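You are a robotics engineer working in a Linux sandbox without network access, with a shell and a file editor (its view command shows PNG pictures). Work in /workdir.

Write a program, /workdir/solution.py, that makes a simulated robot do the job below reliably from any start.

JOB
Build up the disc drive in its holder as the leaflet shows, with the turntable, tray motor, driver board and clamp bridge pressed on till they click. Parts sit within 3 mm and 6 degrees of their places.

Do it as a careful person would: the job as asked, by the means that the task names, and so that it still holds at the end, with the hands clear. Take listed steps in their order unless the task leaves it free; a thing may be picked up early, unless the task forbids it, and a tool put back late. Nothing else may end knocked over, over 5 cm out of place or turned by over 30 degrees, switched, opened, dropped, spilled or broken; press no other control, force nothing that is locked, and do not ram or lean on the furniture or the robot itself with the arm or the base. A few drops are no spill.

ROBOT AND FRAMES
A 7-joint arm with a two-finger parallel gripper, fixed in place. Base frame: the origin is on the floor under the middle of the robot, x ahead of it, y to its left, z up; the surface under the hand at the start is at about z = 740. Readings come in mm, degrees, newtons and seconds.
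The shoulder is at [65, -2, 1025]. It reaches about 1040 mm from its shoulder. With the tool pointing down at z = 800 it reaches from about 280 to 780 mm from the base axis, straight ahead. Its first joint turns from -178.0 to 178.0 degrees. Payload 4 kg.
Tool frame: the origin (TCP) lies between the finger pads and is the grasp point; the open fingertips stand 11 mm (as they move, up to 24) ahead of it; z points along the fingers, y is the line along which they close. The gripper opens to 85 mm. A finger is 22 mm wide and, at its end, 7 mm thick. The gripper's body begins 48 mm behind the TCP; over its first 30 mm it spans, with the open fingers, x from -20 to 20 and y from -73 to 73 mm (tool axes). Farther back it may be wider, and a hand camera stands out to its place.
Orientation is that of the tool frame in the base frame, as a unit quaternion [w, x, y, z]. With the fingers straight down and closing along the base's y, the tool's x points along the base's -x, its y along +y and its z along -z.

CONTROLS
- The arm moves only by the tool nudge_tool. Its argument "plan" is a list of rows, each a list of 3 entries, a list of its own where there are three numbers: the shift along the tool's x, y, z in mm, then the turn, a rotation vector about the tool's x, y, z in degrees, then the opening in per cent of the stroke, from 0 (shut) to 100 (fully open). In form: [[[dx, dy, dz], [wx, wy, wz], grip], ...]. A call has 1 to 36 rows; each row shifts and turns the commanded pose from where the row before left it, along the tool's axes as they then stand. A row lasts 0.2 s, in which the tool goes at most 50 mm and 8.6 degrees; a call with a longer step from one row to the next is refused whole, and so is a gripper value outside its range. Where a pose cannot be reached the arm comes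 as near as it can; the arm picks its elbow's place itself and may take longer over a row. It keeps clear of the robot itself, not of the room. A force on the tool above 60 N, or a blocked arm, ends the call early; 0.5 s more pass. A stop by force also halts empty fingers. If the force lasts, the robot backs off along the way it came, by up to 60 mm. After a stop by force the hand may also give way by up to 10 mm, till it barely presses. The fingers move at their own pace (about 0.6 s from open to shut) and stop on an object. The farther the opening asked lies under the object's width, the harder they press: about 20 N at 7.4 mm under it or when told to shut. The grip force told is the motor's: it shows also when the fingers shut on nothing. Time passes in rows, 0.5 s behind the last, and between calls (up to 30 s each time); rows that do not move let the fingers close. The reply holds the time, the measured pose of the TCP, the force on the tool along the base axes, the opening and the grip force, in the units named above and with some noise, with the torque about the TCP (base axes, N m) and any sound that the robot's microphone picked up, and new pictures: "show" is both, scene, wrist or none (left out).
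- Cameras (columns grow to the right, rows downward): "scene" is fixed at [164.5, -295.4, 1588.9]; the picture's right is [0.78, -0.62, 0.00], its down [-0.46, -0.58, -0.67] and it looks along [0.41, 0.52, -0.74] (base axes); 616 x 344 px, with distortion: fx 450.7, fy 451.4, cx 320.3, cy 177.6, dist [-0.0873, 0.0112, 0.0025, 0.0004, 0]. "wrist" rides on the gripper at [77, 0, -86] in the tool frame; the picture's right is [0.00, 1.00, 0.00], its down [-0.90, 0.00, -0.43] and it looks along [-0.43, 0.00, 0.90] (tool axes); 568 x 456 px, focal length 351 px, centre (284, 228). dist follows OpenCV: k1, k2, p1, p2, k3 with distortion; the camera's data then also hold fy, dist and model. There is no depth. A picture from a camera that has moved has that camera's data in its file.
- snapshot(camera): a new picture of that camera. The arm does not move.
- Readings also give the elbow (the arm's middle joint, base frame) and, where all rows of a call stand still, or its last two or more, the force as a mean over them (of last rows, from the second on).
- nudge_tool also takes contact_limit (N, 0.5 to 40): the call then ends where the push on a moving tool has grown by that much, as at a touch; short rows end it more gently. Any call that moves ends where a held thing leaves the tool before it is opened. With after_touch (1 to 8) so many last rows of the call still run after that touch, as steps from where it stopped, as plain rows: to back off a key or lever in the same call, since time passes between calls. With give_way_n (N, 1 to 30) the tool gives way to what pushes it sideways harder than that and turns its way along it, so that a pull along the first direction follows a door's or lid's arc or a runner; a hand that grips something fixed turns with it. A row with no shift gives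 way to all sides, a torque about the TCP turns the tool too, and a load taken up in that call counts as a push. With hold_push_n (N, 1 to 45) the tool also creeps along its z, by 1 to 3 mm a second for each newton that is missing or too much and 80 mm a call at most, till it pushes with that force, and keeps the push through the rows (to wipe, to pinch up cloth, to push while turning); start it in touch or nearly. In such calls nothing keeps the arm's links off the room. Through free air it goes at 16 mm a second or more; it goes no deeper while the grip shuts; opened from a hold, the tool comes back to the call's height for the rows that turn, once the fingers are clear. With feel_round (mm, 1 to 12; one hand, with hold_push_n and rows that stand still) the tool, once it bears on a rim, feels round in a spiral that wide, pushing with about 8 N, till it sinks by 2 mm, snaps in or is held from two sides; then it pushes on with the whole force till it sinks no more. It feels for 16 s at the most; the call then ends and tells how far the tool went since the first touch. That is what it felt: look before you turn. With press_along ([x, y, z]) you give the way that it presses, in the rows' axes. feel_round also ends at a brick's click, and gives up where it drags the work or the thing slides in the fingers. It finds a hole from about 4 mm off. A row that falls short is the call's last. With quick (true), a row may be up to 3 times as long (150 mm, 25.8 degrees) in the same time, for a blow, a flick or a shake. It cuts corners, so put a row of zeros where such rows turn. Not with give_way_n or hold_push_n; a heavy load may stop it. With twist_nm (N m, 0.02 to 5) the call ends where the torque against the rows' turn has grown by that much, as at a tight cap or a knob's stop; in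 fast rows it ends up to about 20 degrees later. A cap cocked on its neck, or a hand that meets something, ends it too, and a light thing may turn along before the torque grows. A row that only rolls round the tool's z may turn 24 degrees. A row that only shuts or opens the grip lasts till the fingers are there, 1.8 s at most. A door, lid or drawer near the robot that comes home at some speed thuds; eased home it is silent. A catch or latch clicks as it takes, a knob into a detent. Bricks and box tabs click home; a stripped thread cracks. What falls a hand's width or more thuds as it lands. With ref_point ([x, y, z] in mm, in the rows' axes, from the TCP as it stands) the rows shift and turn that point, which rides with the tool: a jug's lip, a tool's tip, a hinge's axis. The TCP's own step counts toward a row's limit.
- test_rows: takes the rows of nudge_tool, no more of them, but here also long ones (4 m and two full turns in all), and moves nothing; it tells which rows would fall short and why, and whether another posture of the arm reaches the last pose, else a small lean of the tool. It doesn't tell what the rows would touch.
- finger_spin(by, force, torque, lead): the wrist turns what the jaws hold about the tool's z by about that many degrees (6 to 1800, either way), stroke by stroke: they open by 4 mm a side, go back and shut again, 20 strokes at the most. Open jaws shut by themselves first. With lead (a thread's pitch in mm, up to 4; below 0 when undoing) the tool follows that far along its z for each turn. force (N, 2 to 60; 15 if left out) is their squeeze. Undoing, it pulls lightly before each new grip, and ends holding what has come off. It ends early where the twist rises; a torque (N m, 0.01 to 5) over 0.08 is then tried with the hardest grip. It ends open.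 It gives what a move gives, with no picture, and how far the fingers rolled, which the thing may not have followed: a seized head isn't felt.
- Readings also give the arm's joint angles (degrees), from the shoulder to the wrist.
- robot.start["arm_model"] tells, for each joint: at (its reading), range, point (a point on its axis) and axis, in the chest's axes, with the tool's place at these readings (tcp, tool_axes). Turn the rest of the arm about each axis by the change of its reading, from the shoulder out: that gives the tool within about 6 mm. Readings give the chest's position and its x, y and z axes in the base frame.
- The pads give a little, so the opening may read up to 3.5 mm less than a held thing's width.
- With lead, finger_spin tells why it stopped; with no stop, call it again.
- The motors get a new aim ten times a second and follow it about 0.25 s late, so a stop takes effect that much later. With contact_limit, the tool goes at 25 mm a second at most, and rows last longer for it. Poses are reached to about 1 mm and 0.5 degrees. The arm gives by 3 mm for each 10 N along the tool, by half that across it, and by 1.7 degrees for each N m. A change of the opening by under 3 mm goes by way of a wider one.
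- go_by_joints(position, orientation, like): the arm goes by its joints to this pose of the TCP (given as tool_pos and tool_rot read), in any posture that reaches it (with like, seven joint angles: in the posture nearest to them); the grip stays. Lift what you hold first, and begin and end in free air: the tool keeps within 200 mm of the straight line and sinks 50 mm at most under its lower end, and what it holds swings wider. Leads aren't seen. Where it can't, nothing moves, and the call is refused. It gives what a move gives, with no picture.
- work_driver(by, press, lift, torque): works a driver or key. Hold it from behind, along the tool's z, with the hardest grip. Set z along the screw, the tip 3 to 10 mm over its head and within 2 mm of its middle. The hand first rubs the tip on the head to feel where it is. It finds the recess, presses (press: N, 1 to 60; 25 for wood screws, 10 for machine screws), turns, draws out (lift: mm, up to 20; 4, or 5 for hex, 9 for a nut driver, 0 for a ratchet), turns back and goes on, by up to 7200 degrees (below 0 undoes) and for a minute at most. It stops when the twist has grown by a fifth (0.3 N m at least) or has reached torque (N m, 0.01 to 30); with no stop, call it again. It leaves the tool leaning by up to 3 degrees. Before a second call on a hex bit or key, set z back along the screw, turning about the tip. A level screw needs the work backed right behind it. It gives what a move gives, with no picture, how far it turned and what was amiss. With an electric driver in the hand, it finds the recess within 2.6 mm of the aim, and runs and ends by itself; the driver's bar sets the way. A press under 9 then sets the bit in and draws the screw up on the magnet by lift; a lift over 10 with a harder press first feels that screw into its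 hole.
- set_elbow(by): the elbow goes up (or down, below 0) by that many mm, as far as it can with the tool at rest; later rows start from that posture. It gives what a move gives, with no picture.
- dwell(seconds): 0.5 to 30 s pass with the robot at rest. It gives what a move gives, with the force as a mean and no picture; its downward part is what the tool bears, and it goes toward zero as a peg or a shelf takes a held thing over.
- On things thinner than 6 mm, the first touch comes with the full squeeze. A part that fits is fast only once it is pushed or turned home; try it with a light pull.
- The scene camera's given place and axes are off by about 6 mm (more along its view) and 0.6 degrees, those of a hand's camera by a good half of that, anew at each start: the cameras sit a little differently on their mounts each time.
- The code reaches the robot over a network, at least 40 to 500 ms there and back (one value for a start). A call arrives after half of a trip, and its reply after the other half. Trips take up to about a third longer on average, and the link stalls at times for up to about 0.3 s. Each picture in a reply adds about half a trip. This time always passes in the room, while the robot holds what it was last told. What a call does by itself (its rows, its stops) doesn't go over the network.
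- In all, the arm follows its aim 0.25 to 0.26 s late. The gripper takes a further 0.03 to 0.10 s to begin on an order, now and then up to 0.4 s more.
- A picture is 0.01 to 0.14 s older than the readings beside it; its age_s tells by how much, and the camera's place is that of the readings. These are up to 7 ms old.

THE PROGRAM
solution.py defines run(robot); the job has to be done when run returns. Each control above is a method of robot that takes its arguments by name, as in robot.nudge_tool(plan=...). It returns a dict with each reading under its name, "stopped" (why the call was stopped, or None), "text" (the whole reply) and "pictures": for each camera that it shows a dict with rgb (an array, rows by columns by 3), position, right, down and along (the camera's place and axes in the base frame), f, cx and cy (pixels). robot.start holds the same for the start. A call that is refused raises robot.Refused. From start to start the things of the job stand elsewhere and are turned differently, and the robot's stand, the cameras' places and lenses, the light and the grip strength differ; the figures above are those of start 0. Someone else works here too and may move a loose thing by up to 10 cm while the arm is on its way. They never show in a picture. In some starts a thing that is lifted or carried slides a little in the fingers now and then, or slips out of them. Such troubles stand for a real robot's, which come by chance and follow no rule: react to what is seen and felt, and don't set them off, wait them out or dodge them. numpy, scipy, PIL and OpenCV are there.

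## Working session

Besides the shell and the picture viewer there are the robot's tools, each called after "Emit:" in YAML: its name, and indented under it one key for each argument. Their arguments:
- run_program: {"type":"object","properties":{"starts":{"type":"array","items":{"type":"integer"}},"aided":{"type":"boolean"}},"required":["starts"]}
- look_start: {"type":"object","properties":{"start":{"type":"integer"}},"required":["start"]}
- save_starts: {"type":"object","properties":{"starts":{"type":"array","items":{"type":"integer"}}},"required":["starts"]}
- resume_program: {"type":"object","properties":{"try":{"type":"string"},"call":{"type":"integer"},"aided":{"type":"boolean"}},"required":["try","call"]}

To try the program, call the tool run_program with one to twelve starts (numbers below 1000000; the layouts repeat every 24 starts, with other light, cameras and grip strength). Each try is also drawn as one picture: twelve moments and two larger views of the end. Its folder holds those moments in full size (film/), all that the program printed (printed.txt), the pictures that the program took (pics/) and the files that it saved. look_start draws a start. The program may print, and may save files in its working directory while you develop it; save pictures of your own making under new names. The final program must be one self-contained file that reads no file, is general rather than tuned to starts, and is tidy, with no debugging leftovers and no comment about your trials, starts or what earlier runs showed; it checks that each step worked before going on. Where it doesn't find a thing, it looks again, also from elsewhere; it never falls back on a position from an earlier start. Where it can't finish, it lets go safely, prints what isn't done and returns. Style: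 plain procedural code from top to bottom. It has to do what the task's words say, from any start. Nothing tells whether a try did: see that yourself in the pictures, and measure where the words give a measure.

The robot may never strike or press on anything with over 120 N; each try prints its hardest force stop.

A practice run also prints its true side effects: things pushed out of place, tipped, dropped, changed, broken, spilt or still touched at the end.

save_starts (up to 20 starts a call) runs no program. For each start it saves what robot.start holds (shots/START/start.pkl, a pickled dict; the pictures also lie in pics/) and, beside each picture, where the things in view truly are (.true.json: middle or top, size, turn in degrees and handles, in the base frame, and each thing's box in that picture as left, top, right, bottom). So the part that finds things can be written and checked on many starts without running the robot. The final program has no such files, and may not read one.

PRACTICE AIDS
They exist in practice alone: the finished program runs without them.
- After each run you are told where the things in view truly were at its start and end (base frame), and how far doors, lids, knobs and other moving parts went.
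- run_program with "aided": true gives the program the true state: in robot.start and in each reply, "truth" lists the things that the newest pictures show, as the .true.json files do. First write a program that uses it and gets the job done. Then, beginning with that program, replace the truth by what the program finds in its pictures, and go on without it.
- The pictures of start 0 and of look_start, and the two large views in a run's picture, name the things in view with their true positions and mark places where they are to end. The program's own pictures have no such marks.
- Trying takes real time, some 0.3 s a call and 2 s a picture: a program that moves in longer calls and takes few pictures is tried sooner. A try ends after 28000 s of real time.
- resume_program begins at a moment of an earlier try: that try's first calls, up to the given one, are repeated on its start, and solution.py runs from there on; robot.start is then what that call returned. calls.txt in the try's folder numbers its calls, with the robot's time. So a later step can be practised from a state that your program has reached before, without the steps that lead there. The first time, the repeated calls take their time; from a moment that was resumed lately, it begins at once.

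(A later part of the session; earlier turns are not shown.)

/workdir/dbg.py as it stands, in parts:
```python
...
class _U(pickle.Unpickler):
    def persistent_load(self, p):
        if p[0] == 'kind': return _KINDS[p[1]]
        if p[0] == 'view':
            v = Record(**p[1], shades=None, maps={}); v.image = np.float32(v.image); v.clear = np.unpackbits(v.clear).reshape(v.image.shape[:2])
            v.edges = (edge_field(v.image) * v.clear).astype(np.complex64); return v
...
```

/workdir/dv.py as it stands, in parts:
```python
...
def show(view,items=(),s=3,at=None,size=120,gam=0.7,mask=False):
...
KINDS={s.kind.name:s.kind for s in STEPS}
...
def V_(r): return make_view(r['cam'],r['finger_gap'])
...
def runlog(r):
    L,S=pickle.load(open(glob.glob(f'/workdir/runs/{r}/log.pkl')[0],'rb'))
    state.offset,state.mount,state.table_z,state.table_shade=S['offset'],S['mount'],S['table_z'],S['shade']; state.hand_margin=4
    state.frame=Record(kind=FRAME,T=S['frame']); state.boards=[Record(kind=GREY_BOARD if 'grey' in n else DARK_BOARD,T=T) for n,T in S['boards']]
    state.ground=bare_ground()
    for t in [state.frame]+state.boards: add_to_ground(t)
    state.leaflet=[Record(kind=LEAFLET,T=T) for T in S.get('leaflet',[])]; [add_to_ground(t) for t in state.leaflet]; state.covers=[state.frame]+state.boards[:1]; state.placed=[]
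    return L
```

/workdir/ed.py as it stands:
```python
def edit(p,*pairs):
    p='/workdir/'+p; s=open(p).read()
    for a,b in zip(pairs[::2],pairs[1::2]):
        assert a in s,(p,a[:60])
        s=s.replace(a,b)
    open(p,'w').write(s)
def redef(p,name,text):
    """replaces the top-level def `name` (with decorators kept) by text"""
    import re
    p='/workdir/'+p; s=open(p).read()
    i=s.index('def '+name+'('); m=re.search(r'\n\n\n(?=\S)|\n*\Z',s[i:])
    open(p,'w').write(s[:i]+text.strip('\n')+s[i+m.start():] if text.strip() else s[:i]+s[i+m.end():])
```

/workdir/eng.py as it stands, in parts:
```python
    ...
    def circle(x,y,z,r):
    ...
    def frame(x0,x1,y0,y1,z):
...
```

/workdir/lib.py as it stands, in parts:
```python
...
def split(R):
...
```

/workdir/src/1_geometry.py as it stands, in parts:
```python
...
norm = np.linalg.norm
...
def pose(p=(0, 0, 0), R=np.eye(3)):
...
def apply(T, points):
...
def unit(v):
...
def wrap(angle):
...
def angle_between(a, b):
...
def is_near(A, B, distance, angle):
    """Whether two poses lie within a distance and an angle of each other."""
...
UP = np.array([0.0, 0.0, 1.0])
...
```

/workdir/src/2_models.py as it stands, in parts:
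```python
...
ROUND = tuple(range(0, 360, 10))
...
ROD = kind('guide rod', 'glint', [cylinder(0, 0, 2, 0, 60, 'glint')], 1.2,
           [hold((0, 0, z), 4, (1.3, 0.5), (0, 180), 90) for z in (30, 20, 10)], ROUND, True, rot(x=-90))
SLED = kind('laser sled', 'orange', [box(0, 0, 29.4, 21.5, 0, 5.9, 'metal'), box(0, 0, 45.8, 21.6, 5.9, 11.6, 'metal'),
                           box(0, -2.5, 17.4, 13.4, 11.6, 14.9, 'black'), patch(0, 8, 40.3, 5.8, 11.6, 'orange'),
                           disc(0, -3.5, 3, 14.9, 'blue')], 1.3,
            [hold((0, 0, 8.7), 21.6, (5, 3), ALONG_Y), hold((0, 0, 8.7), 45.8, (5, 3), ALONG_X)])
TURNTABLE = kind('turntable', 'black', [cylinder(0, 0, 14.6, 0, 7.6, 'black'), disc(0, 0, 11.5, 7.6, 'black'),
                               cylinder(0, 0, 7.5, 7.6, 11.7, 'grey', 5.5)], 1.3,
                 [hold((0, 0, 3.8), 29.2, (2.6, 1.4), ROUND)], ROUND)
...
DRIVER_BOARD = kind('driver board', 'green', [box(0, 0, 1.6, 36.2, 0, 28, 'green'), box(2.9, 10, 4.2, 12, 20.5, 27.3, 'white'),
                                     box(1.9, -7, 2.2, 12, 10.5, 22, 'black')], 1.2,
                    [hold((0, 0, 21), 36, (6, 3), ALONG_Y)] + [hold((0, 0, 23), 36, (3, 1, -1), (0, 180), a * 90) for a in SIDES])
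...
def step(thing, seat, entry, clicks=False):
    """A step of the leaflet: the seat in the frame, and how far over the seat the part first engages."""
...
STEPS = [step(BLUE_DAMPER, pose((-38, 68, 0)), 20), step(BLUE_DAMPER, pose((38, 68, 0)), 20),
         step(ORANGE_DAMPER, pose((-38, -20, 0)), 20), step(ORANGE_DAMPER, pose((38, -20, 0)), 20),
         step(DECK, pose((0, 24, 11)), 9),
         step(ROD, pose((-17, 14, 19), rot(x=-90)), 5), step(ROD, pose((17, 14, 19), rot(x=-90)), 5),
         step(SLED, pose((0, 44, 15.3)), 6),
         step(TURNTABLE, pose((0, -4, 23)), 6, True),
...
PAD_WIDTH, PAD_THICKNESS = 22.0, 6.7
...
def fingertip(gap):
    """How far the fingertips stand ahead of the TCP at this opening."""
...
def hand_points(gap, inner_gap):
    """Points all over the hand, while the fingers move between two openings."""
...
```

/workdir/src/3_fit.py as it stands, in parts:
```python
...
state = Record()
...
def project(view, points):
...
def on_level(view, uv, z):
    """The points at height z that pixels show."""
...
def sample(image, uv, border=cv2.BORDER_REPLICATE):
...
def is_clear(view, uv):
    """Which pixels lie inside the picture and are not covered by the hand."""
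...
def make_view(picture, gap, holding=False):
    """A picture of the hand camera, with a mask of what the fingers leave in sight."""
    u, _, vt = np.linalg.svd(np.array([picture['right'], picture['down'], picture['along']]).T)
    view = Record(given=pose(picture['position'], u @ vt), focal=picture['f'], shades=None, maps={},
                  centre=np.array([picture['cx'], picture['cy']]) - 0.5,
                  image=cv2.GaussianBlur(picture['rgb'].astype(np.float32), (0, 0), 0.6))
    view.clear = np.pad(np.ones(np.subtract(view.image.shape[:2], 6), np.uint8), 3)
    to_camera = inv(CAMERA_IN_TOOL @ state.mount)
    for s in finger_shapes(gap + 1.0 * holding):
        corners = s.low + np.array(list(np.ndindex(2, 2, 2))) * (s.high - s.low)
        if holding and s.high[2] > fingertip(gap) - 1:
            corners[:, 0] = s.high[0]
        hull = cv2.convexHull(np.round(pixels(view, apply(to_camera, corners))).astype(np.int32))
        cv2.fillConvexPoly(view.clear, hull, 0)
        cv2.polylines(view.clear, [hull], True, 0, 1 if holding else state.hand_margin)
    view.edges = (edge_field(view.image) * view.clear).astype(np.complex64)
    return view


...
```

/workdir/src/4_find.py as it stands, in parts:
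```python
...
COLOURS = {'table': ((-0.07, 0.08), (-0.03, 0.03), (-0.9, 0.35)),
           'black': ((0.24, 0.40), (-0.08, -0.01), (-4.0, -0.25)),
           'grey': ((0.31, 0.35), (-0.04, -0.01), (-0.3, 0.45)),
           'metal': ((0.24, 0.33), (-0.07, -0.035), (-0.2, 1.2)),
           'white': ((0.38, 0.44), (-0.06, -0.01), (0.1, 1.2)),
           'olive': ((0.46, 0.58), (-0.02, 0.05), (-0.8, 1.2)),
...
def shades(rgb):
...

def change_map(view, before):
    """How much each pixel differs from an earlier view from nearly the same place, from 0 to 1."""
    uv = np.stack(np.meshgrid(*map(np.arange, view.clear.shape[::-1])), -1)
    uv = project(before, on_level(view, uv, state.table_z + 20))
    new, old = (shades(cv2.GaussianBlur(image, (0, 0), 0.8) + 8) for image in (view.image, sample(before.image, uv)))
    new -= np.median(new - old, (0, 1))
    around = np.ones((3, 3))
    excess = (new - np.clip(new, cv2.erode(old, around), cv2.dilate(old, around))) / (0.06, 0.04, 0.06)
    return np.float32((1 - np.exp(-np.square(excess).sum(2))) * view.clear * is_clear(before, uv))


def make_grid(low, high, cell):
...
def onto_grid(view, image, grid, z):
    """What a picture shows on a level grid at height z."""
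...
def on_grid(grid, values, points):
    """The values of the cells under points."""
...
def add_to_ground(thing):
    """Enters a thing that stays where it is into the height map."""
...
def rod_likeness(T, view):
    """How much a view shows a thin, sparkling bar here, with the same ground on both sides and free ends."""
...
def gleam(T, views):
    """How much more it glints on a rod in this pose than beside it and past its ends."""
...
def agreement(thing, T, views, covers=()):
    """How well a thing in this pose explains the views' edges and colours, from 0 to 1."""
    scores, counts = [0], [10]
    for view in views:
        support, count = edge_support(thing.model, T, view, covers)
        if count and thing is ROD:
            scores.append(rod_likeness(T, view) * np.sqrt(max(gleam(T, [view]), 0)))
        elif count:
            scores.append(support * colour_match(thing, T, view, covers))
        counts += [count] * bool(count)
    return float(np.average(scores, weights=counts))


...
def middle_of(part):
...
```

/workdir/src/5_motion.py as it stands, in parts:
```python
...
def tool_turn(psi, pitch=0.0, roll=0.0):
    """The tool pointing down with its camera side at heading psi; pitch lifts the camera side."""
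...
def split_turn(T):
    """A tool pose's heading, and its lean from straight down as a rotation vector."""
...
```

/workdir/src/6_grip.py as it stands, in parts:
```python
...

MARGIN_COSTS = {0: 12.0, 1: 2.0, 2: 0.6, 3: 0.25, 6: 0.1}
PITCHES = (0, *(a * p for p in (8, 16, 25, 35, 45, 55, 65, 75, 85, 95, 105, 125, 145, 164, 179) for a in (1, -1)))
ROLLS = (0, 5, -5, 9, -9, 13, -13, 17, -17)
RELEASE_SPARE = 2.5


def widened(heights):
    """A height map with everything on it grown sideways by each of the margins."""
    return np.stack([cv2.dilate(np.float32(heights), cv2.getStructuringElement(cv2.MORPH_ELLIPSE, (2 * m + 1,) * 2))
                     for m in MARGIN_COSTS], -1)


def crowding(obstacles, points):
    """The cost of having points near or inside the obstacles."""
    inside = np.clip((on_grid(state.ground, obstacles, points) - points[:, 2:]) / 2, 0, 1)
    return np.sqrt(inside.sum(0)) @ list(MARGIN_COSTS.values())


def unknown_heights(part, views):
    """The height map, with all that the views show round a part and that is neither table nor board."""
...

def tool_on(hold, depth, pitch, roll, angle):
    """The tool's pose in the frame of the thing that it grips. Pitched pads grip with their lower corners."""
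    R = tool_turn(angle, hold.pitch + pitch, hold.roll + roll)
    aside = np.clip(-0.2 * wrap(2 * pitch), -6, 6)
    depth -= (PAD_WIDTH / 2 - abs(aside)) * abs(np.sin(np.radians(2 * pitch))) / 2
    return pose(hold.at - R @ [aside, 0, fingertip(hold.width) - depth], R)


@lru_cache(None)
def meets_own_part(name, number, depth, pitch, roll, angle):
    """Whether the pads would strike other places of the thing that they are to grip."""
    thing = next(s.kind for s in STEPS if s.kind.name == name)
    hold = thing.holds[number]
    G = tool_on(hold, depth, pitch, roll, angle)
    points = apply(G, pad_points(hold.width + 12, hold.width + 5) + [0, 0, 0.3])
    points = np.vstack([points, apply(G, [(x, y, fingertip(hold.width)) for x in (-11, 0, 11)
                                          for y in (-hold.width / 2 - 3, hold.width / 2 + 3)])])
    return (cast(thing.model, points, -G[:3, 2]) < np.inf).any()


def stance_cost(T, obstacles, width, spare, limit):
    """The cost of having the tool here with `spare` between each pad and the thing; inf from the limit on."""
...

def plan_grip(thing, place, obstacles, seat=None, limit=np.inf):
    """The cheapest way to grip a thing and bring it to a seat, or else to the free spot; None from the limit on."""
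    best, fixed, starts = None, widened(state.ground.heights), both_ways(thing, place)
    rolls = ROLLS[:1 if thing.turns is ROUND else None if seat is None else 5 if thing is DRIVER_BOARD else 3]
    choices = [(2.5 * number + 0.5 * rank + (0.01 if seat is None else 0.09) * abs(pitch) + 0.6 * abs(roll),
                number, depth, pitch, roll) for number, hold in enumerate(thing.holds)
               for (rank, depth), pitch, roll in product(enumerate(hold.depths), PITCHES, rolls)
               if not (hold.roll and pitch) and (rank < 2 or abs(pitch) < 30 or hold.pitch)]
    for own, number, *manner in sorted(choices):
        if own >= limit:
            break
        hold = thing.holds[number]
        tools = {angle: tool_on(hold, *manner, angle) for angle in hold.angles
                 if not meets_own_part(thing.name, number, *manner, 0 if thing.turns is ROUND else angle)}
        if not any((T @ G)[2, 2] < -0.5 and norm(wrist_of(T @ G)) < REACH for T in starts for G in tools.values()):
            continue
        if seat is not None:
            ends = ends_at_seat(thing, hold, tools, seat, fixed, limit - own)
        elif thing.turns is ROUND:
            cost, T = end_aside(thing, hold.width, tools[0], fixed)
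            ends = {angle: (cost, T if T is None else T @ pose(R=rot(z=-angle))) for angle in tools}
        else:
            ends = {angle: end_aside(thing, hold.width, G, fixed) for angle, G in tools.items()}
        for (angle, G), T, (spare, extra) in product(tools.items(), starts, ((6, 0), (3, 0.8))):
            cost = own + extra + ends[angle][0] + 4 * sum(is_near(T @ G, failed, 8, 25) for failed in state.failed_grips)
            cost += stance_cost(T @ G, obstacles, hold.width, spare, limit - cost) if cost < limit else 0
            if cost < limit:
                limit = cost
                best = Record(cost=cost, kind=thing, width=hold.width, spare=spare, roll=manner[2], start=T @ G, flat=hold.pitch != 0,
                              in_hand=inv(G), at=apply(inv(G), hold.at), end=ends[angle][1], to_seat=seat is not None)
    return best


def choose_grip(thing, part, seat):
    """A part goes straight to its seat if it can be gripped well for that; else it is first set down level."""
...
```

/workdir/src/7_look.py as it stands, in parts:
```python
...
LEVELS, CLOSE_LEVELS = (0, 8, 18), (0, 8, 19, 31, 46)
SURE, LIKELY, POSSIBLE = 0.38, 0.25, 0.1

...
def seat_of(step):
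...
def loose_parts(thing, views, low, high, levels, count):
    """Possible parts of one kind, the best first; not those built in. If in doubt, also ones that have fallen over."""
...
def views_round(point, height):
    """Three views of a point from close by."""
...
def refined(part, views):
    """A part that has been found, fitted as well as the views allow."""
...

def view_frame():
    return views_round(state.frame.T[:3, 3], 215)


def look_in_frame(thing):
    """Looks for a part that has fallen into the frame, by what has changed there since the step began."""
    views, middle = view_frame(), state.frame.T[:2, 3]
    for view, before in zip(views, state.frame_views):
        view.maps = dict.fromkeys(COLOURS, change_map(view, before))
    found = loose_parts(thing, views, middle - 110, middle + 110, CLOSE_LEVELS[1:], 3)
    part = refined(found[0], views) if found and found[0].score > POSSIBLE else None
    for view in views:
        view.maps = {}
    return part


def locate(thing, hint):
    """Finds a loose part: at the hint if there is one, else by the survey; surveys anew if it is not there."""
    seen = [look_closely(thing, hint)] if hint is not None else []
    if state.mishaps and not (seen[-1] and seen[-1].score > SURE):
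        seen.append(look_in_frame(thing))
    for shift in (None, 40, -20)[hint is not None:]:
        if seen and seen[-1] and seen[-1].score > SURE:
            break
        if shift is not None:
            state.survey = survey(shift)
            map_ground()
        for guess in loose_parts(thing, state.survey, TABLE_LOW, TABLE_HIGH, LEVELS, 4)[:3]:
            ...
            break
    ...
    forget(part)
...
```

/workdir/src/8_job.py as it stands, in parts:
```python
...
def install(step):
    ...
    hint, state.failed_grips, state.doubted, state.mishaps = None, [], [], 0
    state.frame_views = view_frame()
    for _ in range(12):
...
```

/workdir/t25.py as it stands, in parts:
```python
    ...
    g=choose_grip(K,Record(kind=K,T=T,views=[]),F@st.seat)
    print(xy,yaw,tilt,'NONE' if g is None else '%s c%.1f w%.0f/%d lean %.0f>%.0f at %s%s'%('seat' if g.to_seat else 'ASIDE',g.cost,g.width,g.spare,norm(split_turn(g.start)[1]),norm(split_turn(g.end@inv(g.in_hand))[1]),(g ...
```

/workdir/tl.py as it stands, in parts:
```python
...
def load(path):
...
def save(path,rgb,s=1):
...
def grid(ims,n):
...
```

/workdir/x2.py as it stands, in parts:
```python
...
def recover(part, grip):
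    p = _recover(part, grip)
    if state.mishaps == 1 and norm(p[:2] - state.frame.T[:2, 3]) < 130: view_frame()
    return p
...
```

View /workdir/v/a.png

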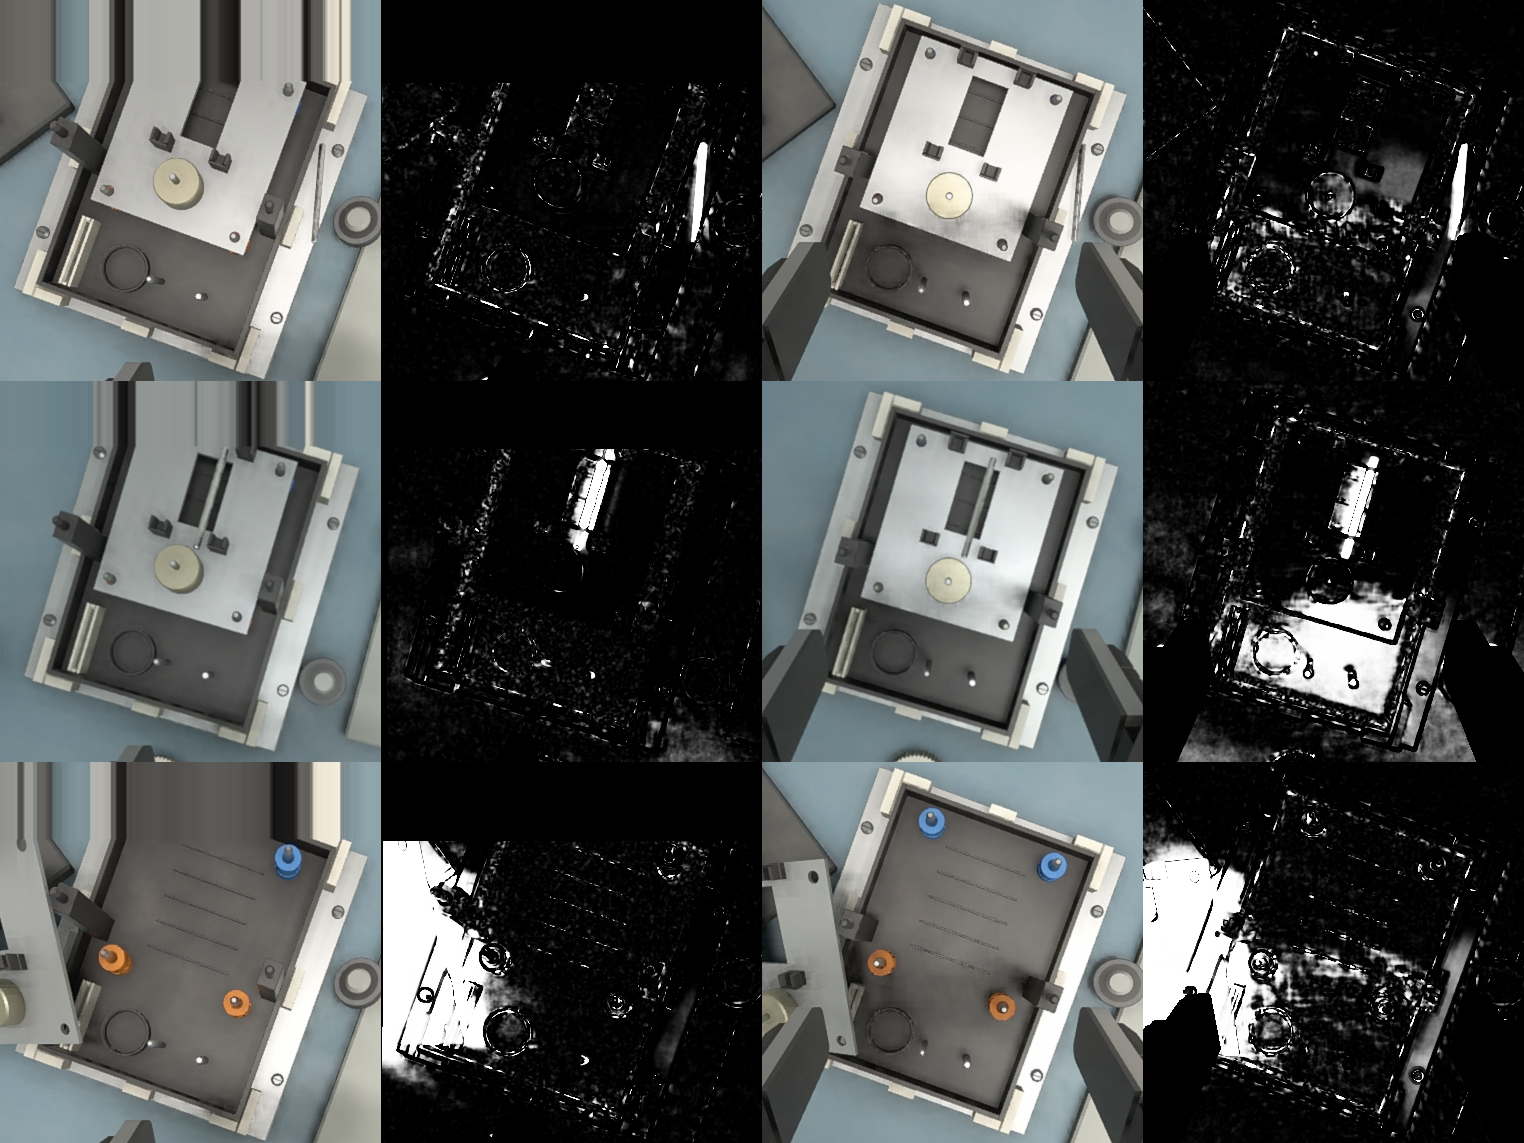

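```bash
cd /workdir; export OMP_NUM_THREADS=1 OPENBLAS_NUM_THREADS=1; cat > t32.py <<'E'
# t32.py RUN:call:placed ... : obstacle maps and grip plans at logged finds
from dv import *
ims=[]
for a in sys.argv[1:]:
    r,c,n=a.split(':'); c=int(c); L=runlog(r); S=pickle.load(open(f'runs/{r}/log.pkl','rb'))[1]
    state.ground.tall=np.repeat(np.repeat(np.float64(S['tall']),4,0),4,1)[:state.ground.heights.shape[0],:state.ground.heights.shape[1]]
    state.ground.heights=np.maximum(state.ground.heights,cv2.erode(state.ground.tall,np.ones((25,25))))
    for st in STEPS[:int(n)]: add_to_ground(Record(kind=st.kind,T=seat_of(st)))
    e=[e for e in L if e['call']==c and e['tag']=='found'][-1]; K=KINDS[e['kind']]; p=apply(e['T'],K.model.middle)
    V=[V_(x) for x in L if x['call']<=c and 'cam' in x and norm(x['tool'][:2,3]-p[:2])<110 and x['tool'][2,3]<900][-3:]
    part=Record(kind=K,T=e['T'],views=V); H=unknown_heights(part,V)
    g0=Record(low=p[:2]-110,cell=0.6); g0=make_grid(p[:2]-110,p[:2]+110,0.6)
    im=np.dstack([onto_grid(V[1],V[1].image[...,k].copy(),g0,748) for k in range(3)]); ims.append(np.uint8(255*(im/255)**0.7))
    h=np.uint8(np.clip((on_grid(state.ground,H,g0.xy)-740)*4,0,255)); h=np.dstack([h]*3)
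    state.failed_grips=[]; state.free_spot=np.array([370,230,740.]); t=time.time(); g=choose_grip(K,part,seat_of(STEPS[int(n)]))
    P=apply(g.start,hand_points(g.width+2*g.spare,g.width)); hit=on_grid(state.ground,H,P)>P[:,2]
    for q,b in zip(P,hit):
        if b or q[2]<p[2]+8: cv2.circle(h,tuple(np.int32((q[:2]-g0.low)/0.6)),1,(255,0,0) if b else (0,255,0),-1)
    ims.append(h); print(a,'seat' if g.to_seat else 'ASIDE','c%.1f w%.0f/%d lean %.0f'%(g.cost,g.width,g.spare,norm(split_turn(g.start)[1])),(g.at-[0,0,fingertip(g.width)]).round(1),'hits',hit.sum(),'%.0fs'%(time.time()-t))
save('v/a.png',grid(ims,4))
E
python t32.py 022_start7:103:1 022_start2:220:3 022_start5:58:0 022_start5:192:2
```

```text
022_start7:103:1 ASIDE c111.4 w11/3 lean 10 [-0.   0.   2.8] hits 38 3s
022_start2:220:3 ASIDE c81.3 w15/3 lean 21 [-6.  -0.  -2.1] hits 34 3s
022_start5:58:0 ASIDE c58.4 w11/6 lean 1 [0.  0.  2.8] hits 7 3s
022_start5:192:2 seat c31.0 w15/6 lean 0 [ 0.  0. -1.] hits 2 6s
```

View /workdir/v/a.png

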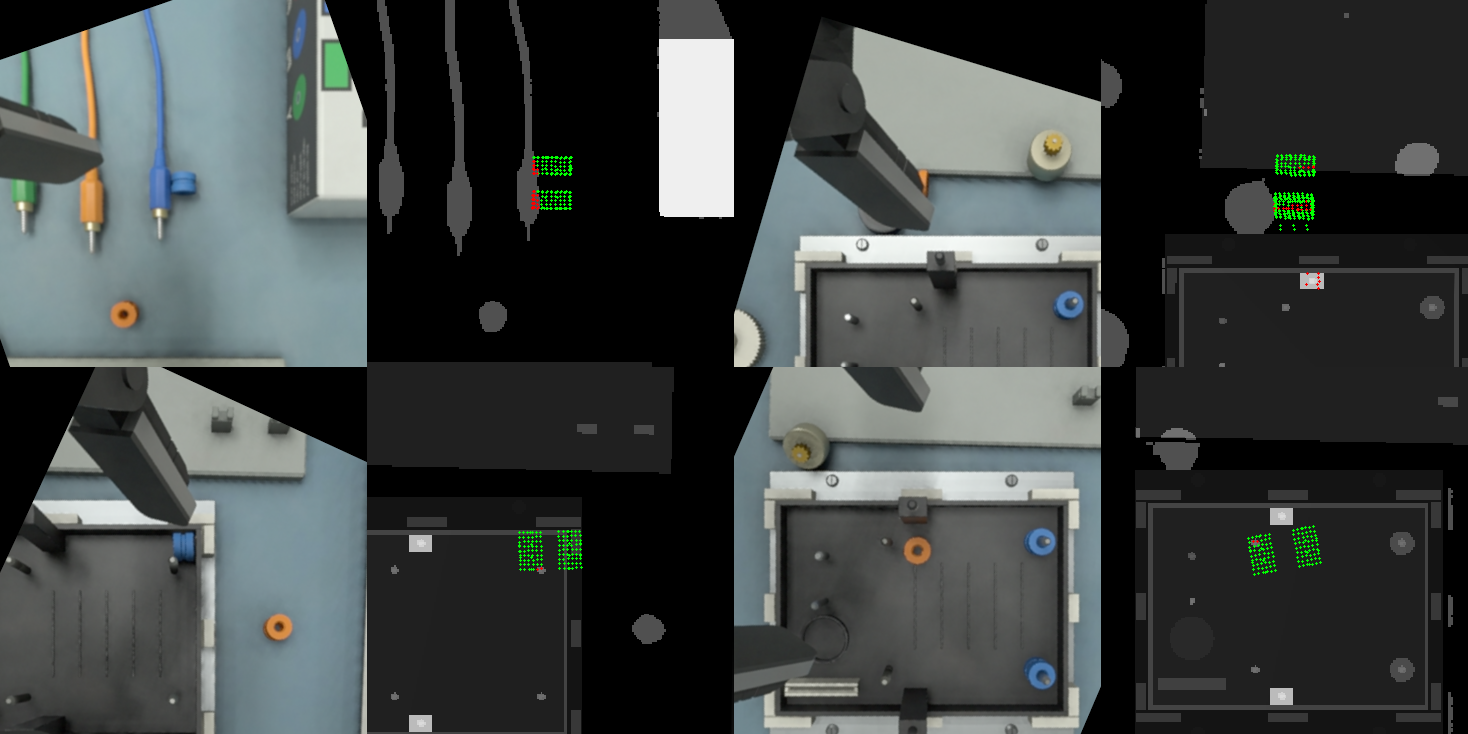

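```bash
cd /workdir; export OMP_NUM_THREADS=1 OPENBLAS_NUM_THREADS=1; cat > e1.py <<'E'
from ed import *
redef('src/6_grip.py','widened','''
def widened(heights):
    """Layers of obstacles: what is known to stand fast, then the heights grown sideways by each of the margins."""
    kernels = [cv2.getStructuringElement(cv2.MORPH_ELLIPSE, (2 * m + 1,) * 2) for m in MARGIN_COSTS]
    return np.stack([np.float32(state.ground.heights - 1.5)] + [cv2.dilate(np.float32(heights), k) for k in kernels], -1)
''')
edit('src/6_grip.py',
'np.sqrt(inside.sum(0)) @ list(MARGIN_COSTS.values())','np.sqrt(inside.sum(0)) @ [COLLISION_COST, *MARGIN_COSTS.values()]',
'MARGIN_COSTS = {','COLLISION_COST, MARGIN_COSTS = 50.0, {',
'''def tool_on(hold, depth, pitch, roll, angle):
    """The tool's pose in the frame of the thing that it grips. Pitched pads grip with their lower corners."""
    R = tool_turn(angle, hold.pitch + pitch, hold.roll + roll)
    aside = np.clip(-0.2 * wrap(2 * pitch), -6, 6)
    depth -= (PAD_WIDTH / 2 - abs(aside)) * abs(np.sin(np.radians(2 * pitch))) / 2
    return pose(hold.at - R @ [aside, 0, fingertip(hold.width) - depth], R)
''','''def toward_corner(pitch):
    """How far off their middle pitched pads grip: they use their lower corners."""
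    return np.clip(-0.2 * wrap(2 * pitch), -6, 6)


def tool_on(hold, depth, pitch, roll, aside, angle):
    """The tool's pose in the frame of the thing that it grips."""
    R = tool_turn(angle, hold.pitch + pitch, hold.roll + roll)
    depth -= (PAD_WIDTH / 2 - abs(toward_corner(pitch))) * abs(np.sin(np.radians(2 * pitch))) / 2
    return pose(hold.at - R @ [toward_corner(pitch) + aside, 0, fingertip(hold.width) - depth], R)


def manners(thing, seat):
    """All ways to set the pads on a thing, the best first: cost, number of the hold, depth, pitch, roll, aside."""
    rolls = ROLLS[:1 if thing.turns is ROUND else None if seat is None else 5 if thing is DRIVER_BOARD else 3]
    found = []
    for number, hold in enumerate(thing.holds):
        for (rank, depth), pitch, roll, aside in product(enumerate(hold.depths), PITCHES, rolls, (0, 6, -6)):
            too_shallow = rank > 1 and abs(pitch) > 30 and not hold.pitch
            if not too_shallow and not (hold.roll and pitch) and abs(toward_corner(pitch) + aside) <= 6:
                cost = (0.01 if seat is None else 0.09) * abs(pitch) + 0.6 * abs(roll) + 0.4 * abs(aside)
                found.append((cost + 2.5 * number + 0.5 * rank, number, depth, pitch, roll, aside))
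    return sorted(found)
''',
'def meets_own_part(name, number, depth, pitch, roll, angle):','def meets_own_part(name, number, *manner):',
'G = tool_on(hold, depth, pitch, roll, angle)','G = tool_on(hold, *manner)')
s=open('/workdir/src/6_grip.py').read()
i=s.index("    rolls = ROLLS[:1",s.index('def plan_grip')); j=s.index("        if own >= limit")
s=s[:i]+"    for own, number, *manner in manners(thing, seat):\n"+s[j:]
open('/workdir/src/6_grip.py','w').write(s)
edit('src/6_grip.py',
'''        for (angle, G), T, (spare, extra) in product(tools.items(), starts, ((6, 0), (3, 0.8))):
            cost = own + extra + ends[angle][0] + 4 * sum(is_near(T @ G, failed, 8, 25) for failed in state.failed_grips)
            cost += stance_cost(T @ G, obstacles, hold.width, spare, limit - cost) if cost < limit else 0
''','''        for (angle, G), T, (spare, extra) in product(tools.items(), starts, SPARE_COSTS.items()):
            failures = sum(is_near(T @ G, failed, 8, 25) for failed in state.failed_grips)
            cost = own + extra + ends[angle][0] + 4 * failures
            if cost < limit:
                cost += (1 + failures) * stance_cost(T @ G, obstacles, hold.width, spare, limit - cost)
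''',
'RELEASE_SPARE = 2.5','RELEASE_SPARE, SPARE_COSTS = 2.5, {6: 0, 3: 0.8, 1.6: 5}')
E
python e1.py; python t32.py 022_start7:103:1 022_start2:220:3 022_start5:58:0 022_start5:192:2 & python t25.py 0; wait; python t25.py 1
```

```text
(51, -72) 30 90 ASIDE c16.9 w11/6 lean 0>0 at [0.  0.  2.8] res 90 drop -0 11s
(51.5, 0) 0 90 ASIDE c277.9 w11/1 lean 40>0 at [6.  0.  2.8] res 90 drop -0 10s
(16, -66) 20 90 ASIDE c22.2 w11/3 lean 50>0 at [-6.   0.   2.8] res 90 drop -0 12s
(46.5, 68) 0 90 ASIDE c17.6 w11/6 lean 0>0 at [-0.   0.   2.8] res 90 drop -0 12s
022_start7:103:1 ASIDE c22.1 w11/6 lean 10 [-6.   0.   2.8] hits 0 11s
022_start2:220:3 ASIDE c81.8 w11/3 lean 50 [-6.   0.   2.8] hits 17 13s
022_start5:58:0 ASIDE c19.1 w11/6 lean 1 [6.  0.  2.8] hits 0 12s
022_start5:192:2 seat c5.8 w15/6 lean 0 [ 6.  0. -4.] hits 0 4s
(51.8, 30) 0 0 seat c5.7 w15/3 lean 16>16 at [ 6.  -0.   1.8] 5s
(-36, -58) 0 90 ASIDE c16.2 w11/6 lean 10>0 at [0. 0. 0.] res 90 drop -0 12s
(53, -73.5) 90 90 ASIDE c16.3 w11/6 lean 0>0 at [0.  0.  2.8] res 90 drop -0 14s
(53.5, -30) 90 90 ASIDE c19.5 w11/6 lean 0>0 at [6.  0.  2.8] res 90 drop -0 12s
(10, -73.5) 90 90 ASIDE c17.0 w11/6 lean 0>0 at [0.  0.  2.8] res 90 drop -0 11s
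(51.8, -73.8) 0 0 seat c92.6 w15/6 lean 25>25 at [-6.   0.   2.4] 23s
(16, -73.8) 0 0 seat c4.3 w15/6 lean 16>16 at [ 6.  -0.   1.8] 4s
(48, -20) 0 0 seat c117.7 w15/6 lean 0>0 at [6.  0.  0.5] 19s
```

```bash
cd /workdir; export OMP_NUM_THREADS=1 OPENBLAS_NUM_THREADS=1; cat > e1.py <<'E'
from ed import *
redef('src/4_find.py','change_map','''
def change_map(view, before, size):
    """How much each pixel differs from an earlier view from nearly the same place, from 0 to 1.

    What is much wider than `size` pixels is taken for a shadow.
    """
    uv = np.stack(np.meshgrid(*map(np.arange, view.clear.shape[::-1])), -1)
    uv = project(before, on_level(view, uv, state.table_z + 20))
    new, old = (shades(cv2.GaussianBlur(image, (0, 0), 0.8) + 8) for image in (view.image, sample(before.image, uv)))
    new -= cv2.medianBlur(np.uint8(np.clip(128 + 200 * (new - old), 0, 255)), 2 * size + 1) / 200 - 0.64
    excess = (new - np.clip(new, cv2.erode(old, None), cv2.dilate(old, None))) / (0.06, 0.04, 0.08)
    return np.float32((1 - np.exp(-np.square(excess).sum(2))) * view.clear * is_clear(before, uv))
''')
edit('src/4_find.py','''            scores.append(rod_likeness(T, view) * np.sqrt(max(gleam(T, [view]), 0)))
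''','''            shine = max(gleam(T, [view]), 0)
            scores.append(shine if view.shows_change else rod_likeness(T, view) * np.sqrt(shine))
''')
edit('src/3_fit.py','shades=None, maps={},','shades=None, maps={}, shows_change=False,')
edit('dbg.py','shades=None, maps={})','shades=None, maps={}, shows_change=False)')
redef('src/7_look.py','view_frame','''
def view_frame():
    middle = state.frame.T[:3, 3]
    return views_round(middle + 20 * unit(middle * [1, 1, 0]), 250)
''')
redef('src/7_look.py','look_in_frame','''
def look_in_frame(thing):
    """Looks for a part that has fallen into the frame, by what has changed there since the step began."""
    views, middle = view_frame(), state.frame.T[:2, 3]
    for view, before in zip(views, state.frame_views):
        view.maps, view.shows_change = dict.fromkeys(COLOURS, change_map(view, before, 10 if thing is ROD else 50)), True
    found = loose_parts(thing, views, middle - 120, middle + 120, CLOSE_LEVELS, 3)
    part = refined(found[0], views) if found and found[0].score > POSSIBLE else None
    for view in views:
        view.maps = {}
    return part
''')
edit('src/7_look.py','if state.mishaps and not (seen','if state.mishaps and state.frame_views and not (seen',
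'SURE, LIKELY,','BLEND_IN = (ROD, SLED, TURNTABLE)\nSURE, LIKELY,')
edit('src/8_job.py','state.frame_views = view_frame()','state.frame_views = view_frame() if step.kind in BLEND_IN else []')
edit('x2.py','if state.mishaps == 1 and norm','if state.mishaps == 1 and state.frame_views and norm')
E
python e1.py; cat > t33.py <<'E'
# t33.py RUN:placed ... : the change search on logged frame views
from dv import *
import dv
ims=[]
for a in sys.argv[1:]:
    r,n=a.split(':'); n=int(n); L=runlog(r); E=[e for e in L if e['tag']=='frame' and e['placed']==n]; K=STEPS[n].kind; state.mishaps=1
    for st in STEPS[:n]:
        state.placed.append(Record(kind=st.kind,T=seat_of(st))); state.covers.append(state.placed[-1]); add_to_ground(state.placed[-1])
    state.frame_views=[V_(e) for e in E[:3]]; N=[V_(e) for e in E[3:6]]; dv.view_frame=lambda:N
    t=time.time(); p=look_in_frame(K); tr=[t for e in E[3:6] for t in e.get('truth',[]) if t['name']==K.name]
    print(a,K.name,None if p is None else (round(p.score,2),middle_of(p),round(angle_between(p.T[:3,2],UP))),{(tuple(t['centre']),t.get('tilt'),t['yaw']) for t in tr},'%.0fs'%(time.time()-t))
    at=middle_of(p) if p else state.frame.T[:3,3]
    for v,b in list(zip(N,state.frame_views))[1:]:
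        ims+=[show(v,[(K.model,p.T)] if p else [],s=2,at=at,size=150)]; v2=Record(**vars(v)); v2.image=np.dstack([255*change_map(v,b,10 if K is ROD else 50)]*3); ims.append(show(v2,s=2,at=at,size=150,gam=1))
save('v/a.png',grid(ims,4))
E
python t33.py 022_start11:5 022_start2:5
```

```text
022_start11:5 guide rod (np.float64(0.87), array([645.16, 127.15, 747.02]), 90) {((645.0, 127.0, 747.0), 45, 106.0), ((536.0, -3.0, 750.0), 0, -91.0)} 2s
022_start2:5 guide rod (np.float64(0.48), array([610.03, 145.77, 762.89]), 90) {((564.0, -78.0, 750.0), 0, 99.0), ((610.0, 146.0, 763.0), 157, -90.0)} 12s
```

View /workdir/v/a.png

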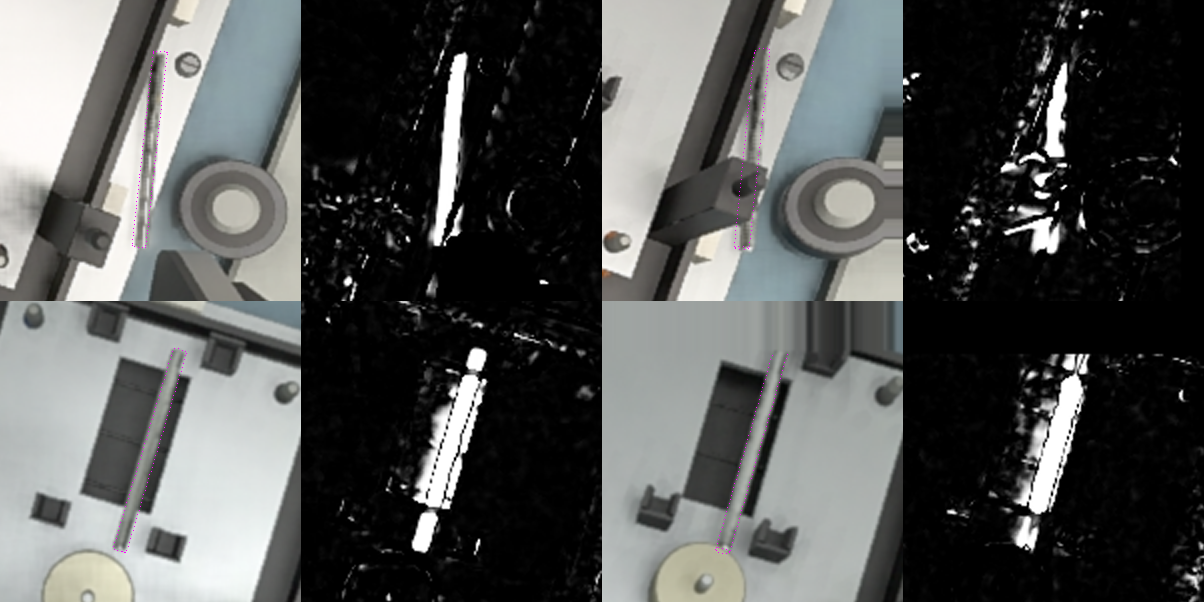

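```bash
cd /workdir; ls; cat mk.sh; wc -l src/*; cat drops.txt; cat x2.py; cat sm2.sh
```

```text
cat.py
dbg.py
dev.py
drops.txt
dv.py
e1.py
ed.py
eng.py
lib.py
m_big.py
m_big2.py
m_frame.py
m_parts.py
mk.sh
old
only.txt
pics
resume.txt
runs
shots
sm.sh
sm2.sh
solution.py
src
start0
t1.py
t10.py
t11.py
t12.py
t13.py
t14.py
t15.py
t16.py
t17.py
t18.py
t19.py
t2.py
t20.py
t21.py
t22.py
t23.py
t24.py
t25.py
t26.py
t27.py
t28.py
t29.py
t3.py
t30.py
t31.py
t32.py
t33.py
t4.py
t5.py
t6.py
t7.py
t8.py
t9.py
tl.py
v
x1.py
x2.py
x3.py
#!/bin/bash
# with arguments: development build; without: the final program
if [ $# -gt 0 ]; then cat src/[0-9]*.py "$@" > solution.py
else cat src/[0-9]*.py | grep -v -E '^ *(say|keep)\(' | python -c "import sys; print(sys.stdin.read().rstrip())" > solution.py; fi
  177 src/1_geometry.py
  181 src/2_models.py
  197 src/3_fit.py
  416 src/4_find.py
  177 src/5_motion.py
  188 src/6_grip.py
  188 src/7_look.py
  298 src/8_job.py
 1822 total
{'other':1,'inside':0.7}


# experiment: parts slip out as in a natural carry, most of them over the frame; truth helps if one is not found
_DROPS = {}
_PLAN = eval(open('/workdir/drops.txt').read())
_build_in = build_in
def build_in(step, grip):
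    n = _DROPS[id(step)] = _DROPS.get(id(step), 0) + 1
    if n > _PLAN.get(step.kind.name, _PLAN['other']): return _build_in(step, grip)
    rng = np.random.default_rng(int(state.frame.T[1, 3] * 1000) + len(state.placed) + 100 * n)
    goal = shifted(grip.end @ inv(grip.in_hand), UP * (step.entry + 14))
    points = np.vstack([apply(grip.in_hand, grip.kind.model.points), hand_points(grip.width, grip.width)])
    h = CARRY_CLEARANCE + max(-(points @ T[2, :3]).min() for T in (state.tool, goal))
    a, b = at_travel_height(state.tool, h), at_travel_height(goal, h)
    way = poses_between(a, b, 10)
    inside = [(abs(apply(inv(state.frame.T), apply(T, grip.at))[:2]) < (62, 84)).all() for T in way]
    want = rng.uniform() < _PLAN['inside']
    T = way[rng.choice([k for k in range(len(way)) if inside[k] == want] or [0])]
    ahead = unit((b[:3, 3] - a[:3, 3]) * [1, 1, 0])
    move(a, shifted(T, -ahead * 25), shift=20)
    move(shifted(state.tool, ahead * 60), gap=grip.width + 14, shift=20)
    say('NOTE dropped', 'IN' if want else 'OUT')
    raise Mishap('test drop')
def _truth_of(thing):
    same = [t for t in state.reading.get('truth') or [] if t['name'] == thing.name and all(norm(middle_of(p) - t['centre']) > 4 for p in state.placed if p.kind is thing)]
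    return same
_view_frame = view_frame
def view_frame():
    v = _view_frame()
    for e in LOG[-len(v):]: e['tag'] = 'frame'; e['placed'] = len(state.placed); e['mishaps'] = state.mishaps
    return v
_lif = look_in_frame
def look_in_frame(thing):
    p = _lif(thing); say('NOTE change', *((p.score, middle_of(p)) if p else ()))
    return p
_recover = recover
def recover(part, grip):
    p = _recover(part, grip)
    if state.mishaps == 1 and state.frame_views and norm(p[:2] - state.frame.T[:2, 3]) < 130: view_frame()
    return p
_install2 = install
def install(step):
    try: _install2(step)
    except Trouble as t:
        say('TROUBLE', t); give_up_hold()
        if step.kind in (DECK, ROD) or 'damper' in step.kind.name: raise
#!/bin/bash
# one line per attempt
for r in "$@"; do for d in runs/${r}*; do echo "== $d"; python - $d/say.txt <<'P'
import sys,re
out=[]; tr=''
num=lambda s:[float(x) for x in re.findall(r'-?\d+\.?\d*',s)]
for l in open(sys.argv[1]):
    l=re.sub(r' +',' ',l.rstrip()); c,rest=l.split(':')[0],l.split(' ',1)[1]
    if rest.startswith('truth'):
        v=num(rest); tr=' TR d%.0f t%.0f/%.0f'%((v[0]**2+v[1]**2+v[2]**2)**.5,v[3],v[4])
    elif ' cost ' in l:
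        m=re.match(r'(\D+) ([\d.]+) (\[.*?\]) tilt ([\d.]+) cost ([\d.]+) (\w+) (\S+) (\d) (\S+) (.*)',rest); p=num(m[3]); q=num(m[10])
        out.append('%s %s s%s (%.0f,%.0f,%.0f) t%.0f%s c%.0f %s l%.0f>%.0f'%(c,m[1].split()[-1],m[2][1:],*p,float(m[4]),tr,float(m[5]),'seat' if m[6]=='True' else 'ASIDE',(q[1]**2+q[2]**2)**.5,(q[5]**2+q[6]**2)**.5)); tr=''
    elif not out: continue
    elif rest.startswith('down') and 'True' in rest: out[-1]+=' dn%.0f'%num(rest)[2]
    elif rest.startswith('shut') and num(rest)[0]<1: out[-1]+=' EMPTY'
    elif rest.startswith('pushed'): out[-1]+=' p%.0f'%num(rest)[3]
    elif rest.startswith('pressed'): out[-1]+=' P'
    elif rest.startswith('NOTE'): out[-1]+=' '+rest[5:]
    elif rest.startswith('seated'): out[-1]+=' ok?'+rest.split()[1]
    elif 'pop' in rest: out[-1]+=' POP'
    elif re.search('MISHAP|TROUBLE|Error|File ',l) and 'test drop' not in l: out[-1]+=' !'+c+' '+re.sub('MISHAP |the ','',rest)[-42:]
for o in out:
    if re.search(r'!|ASIDE|change|slid|POP| p\d.* p\d| c\d\d| t\d\d| t[7-9]|TR d[3-9]|TR d\d\d',o): print(o)
print('attempts',len(out),l[:50])
P
done; done
```

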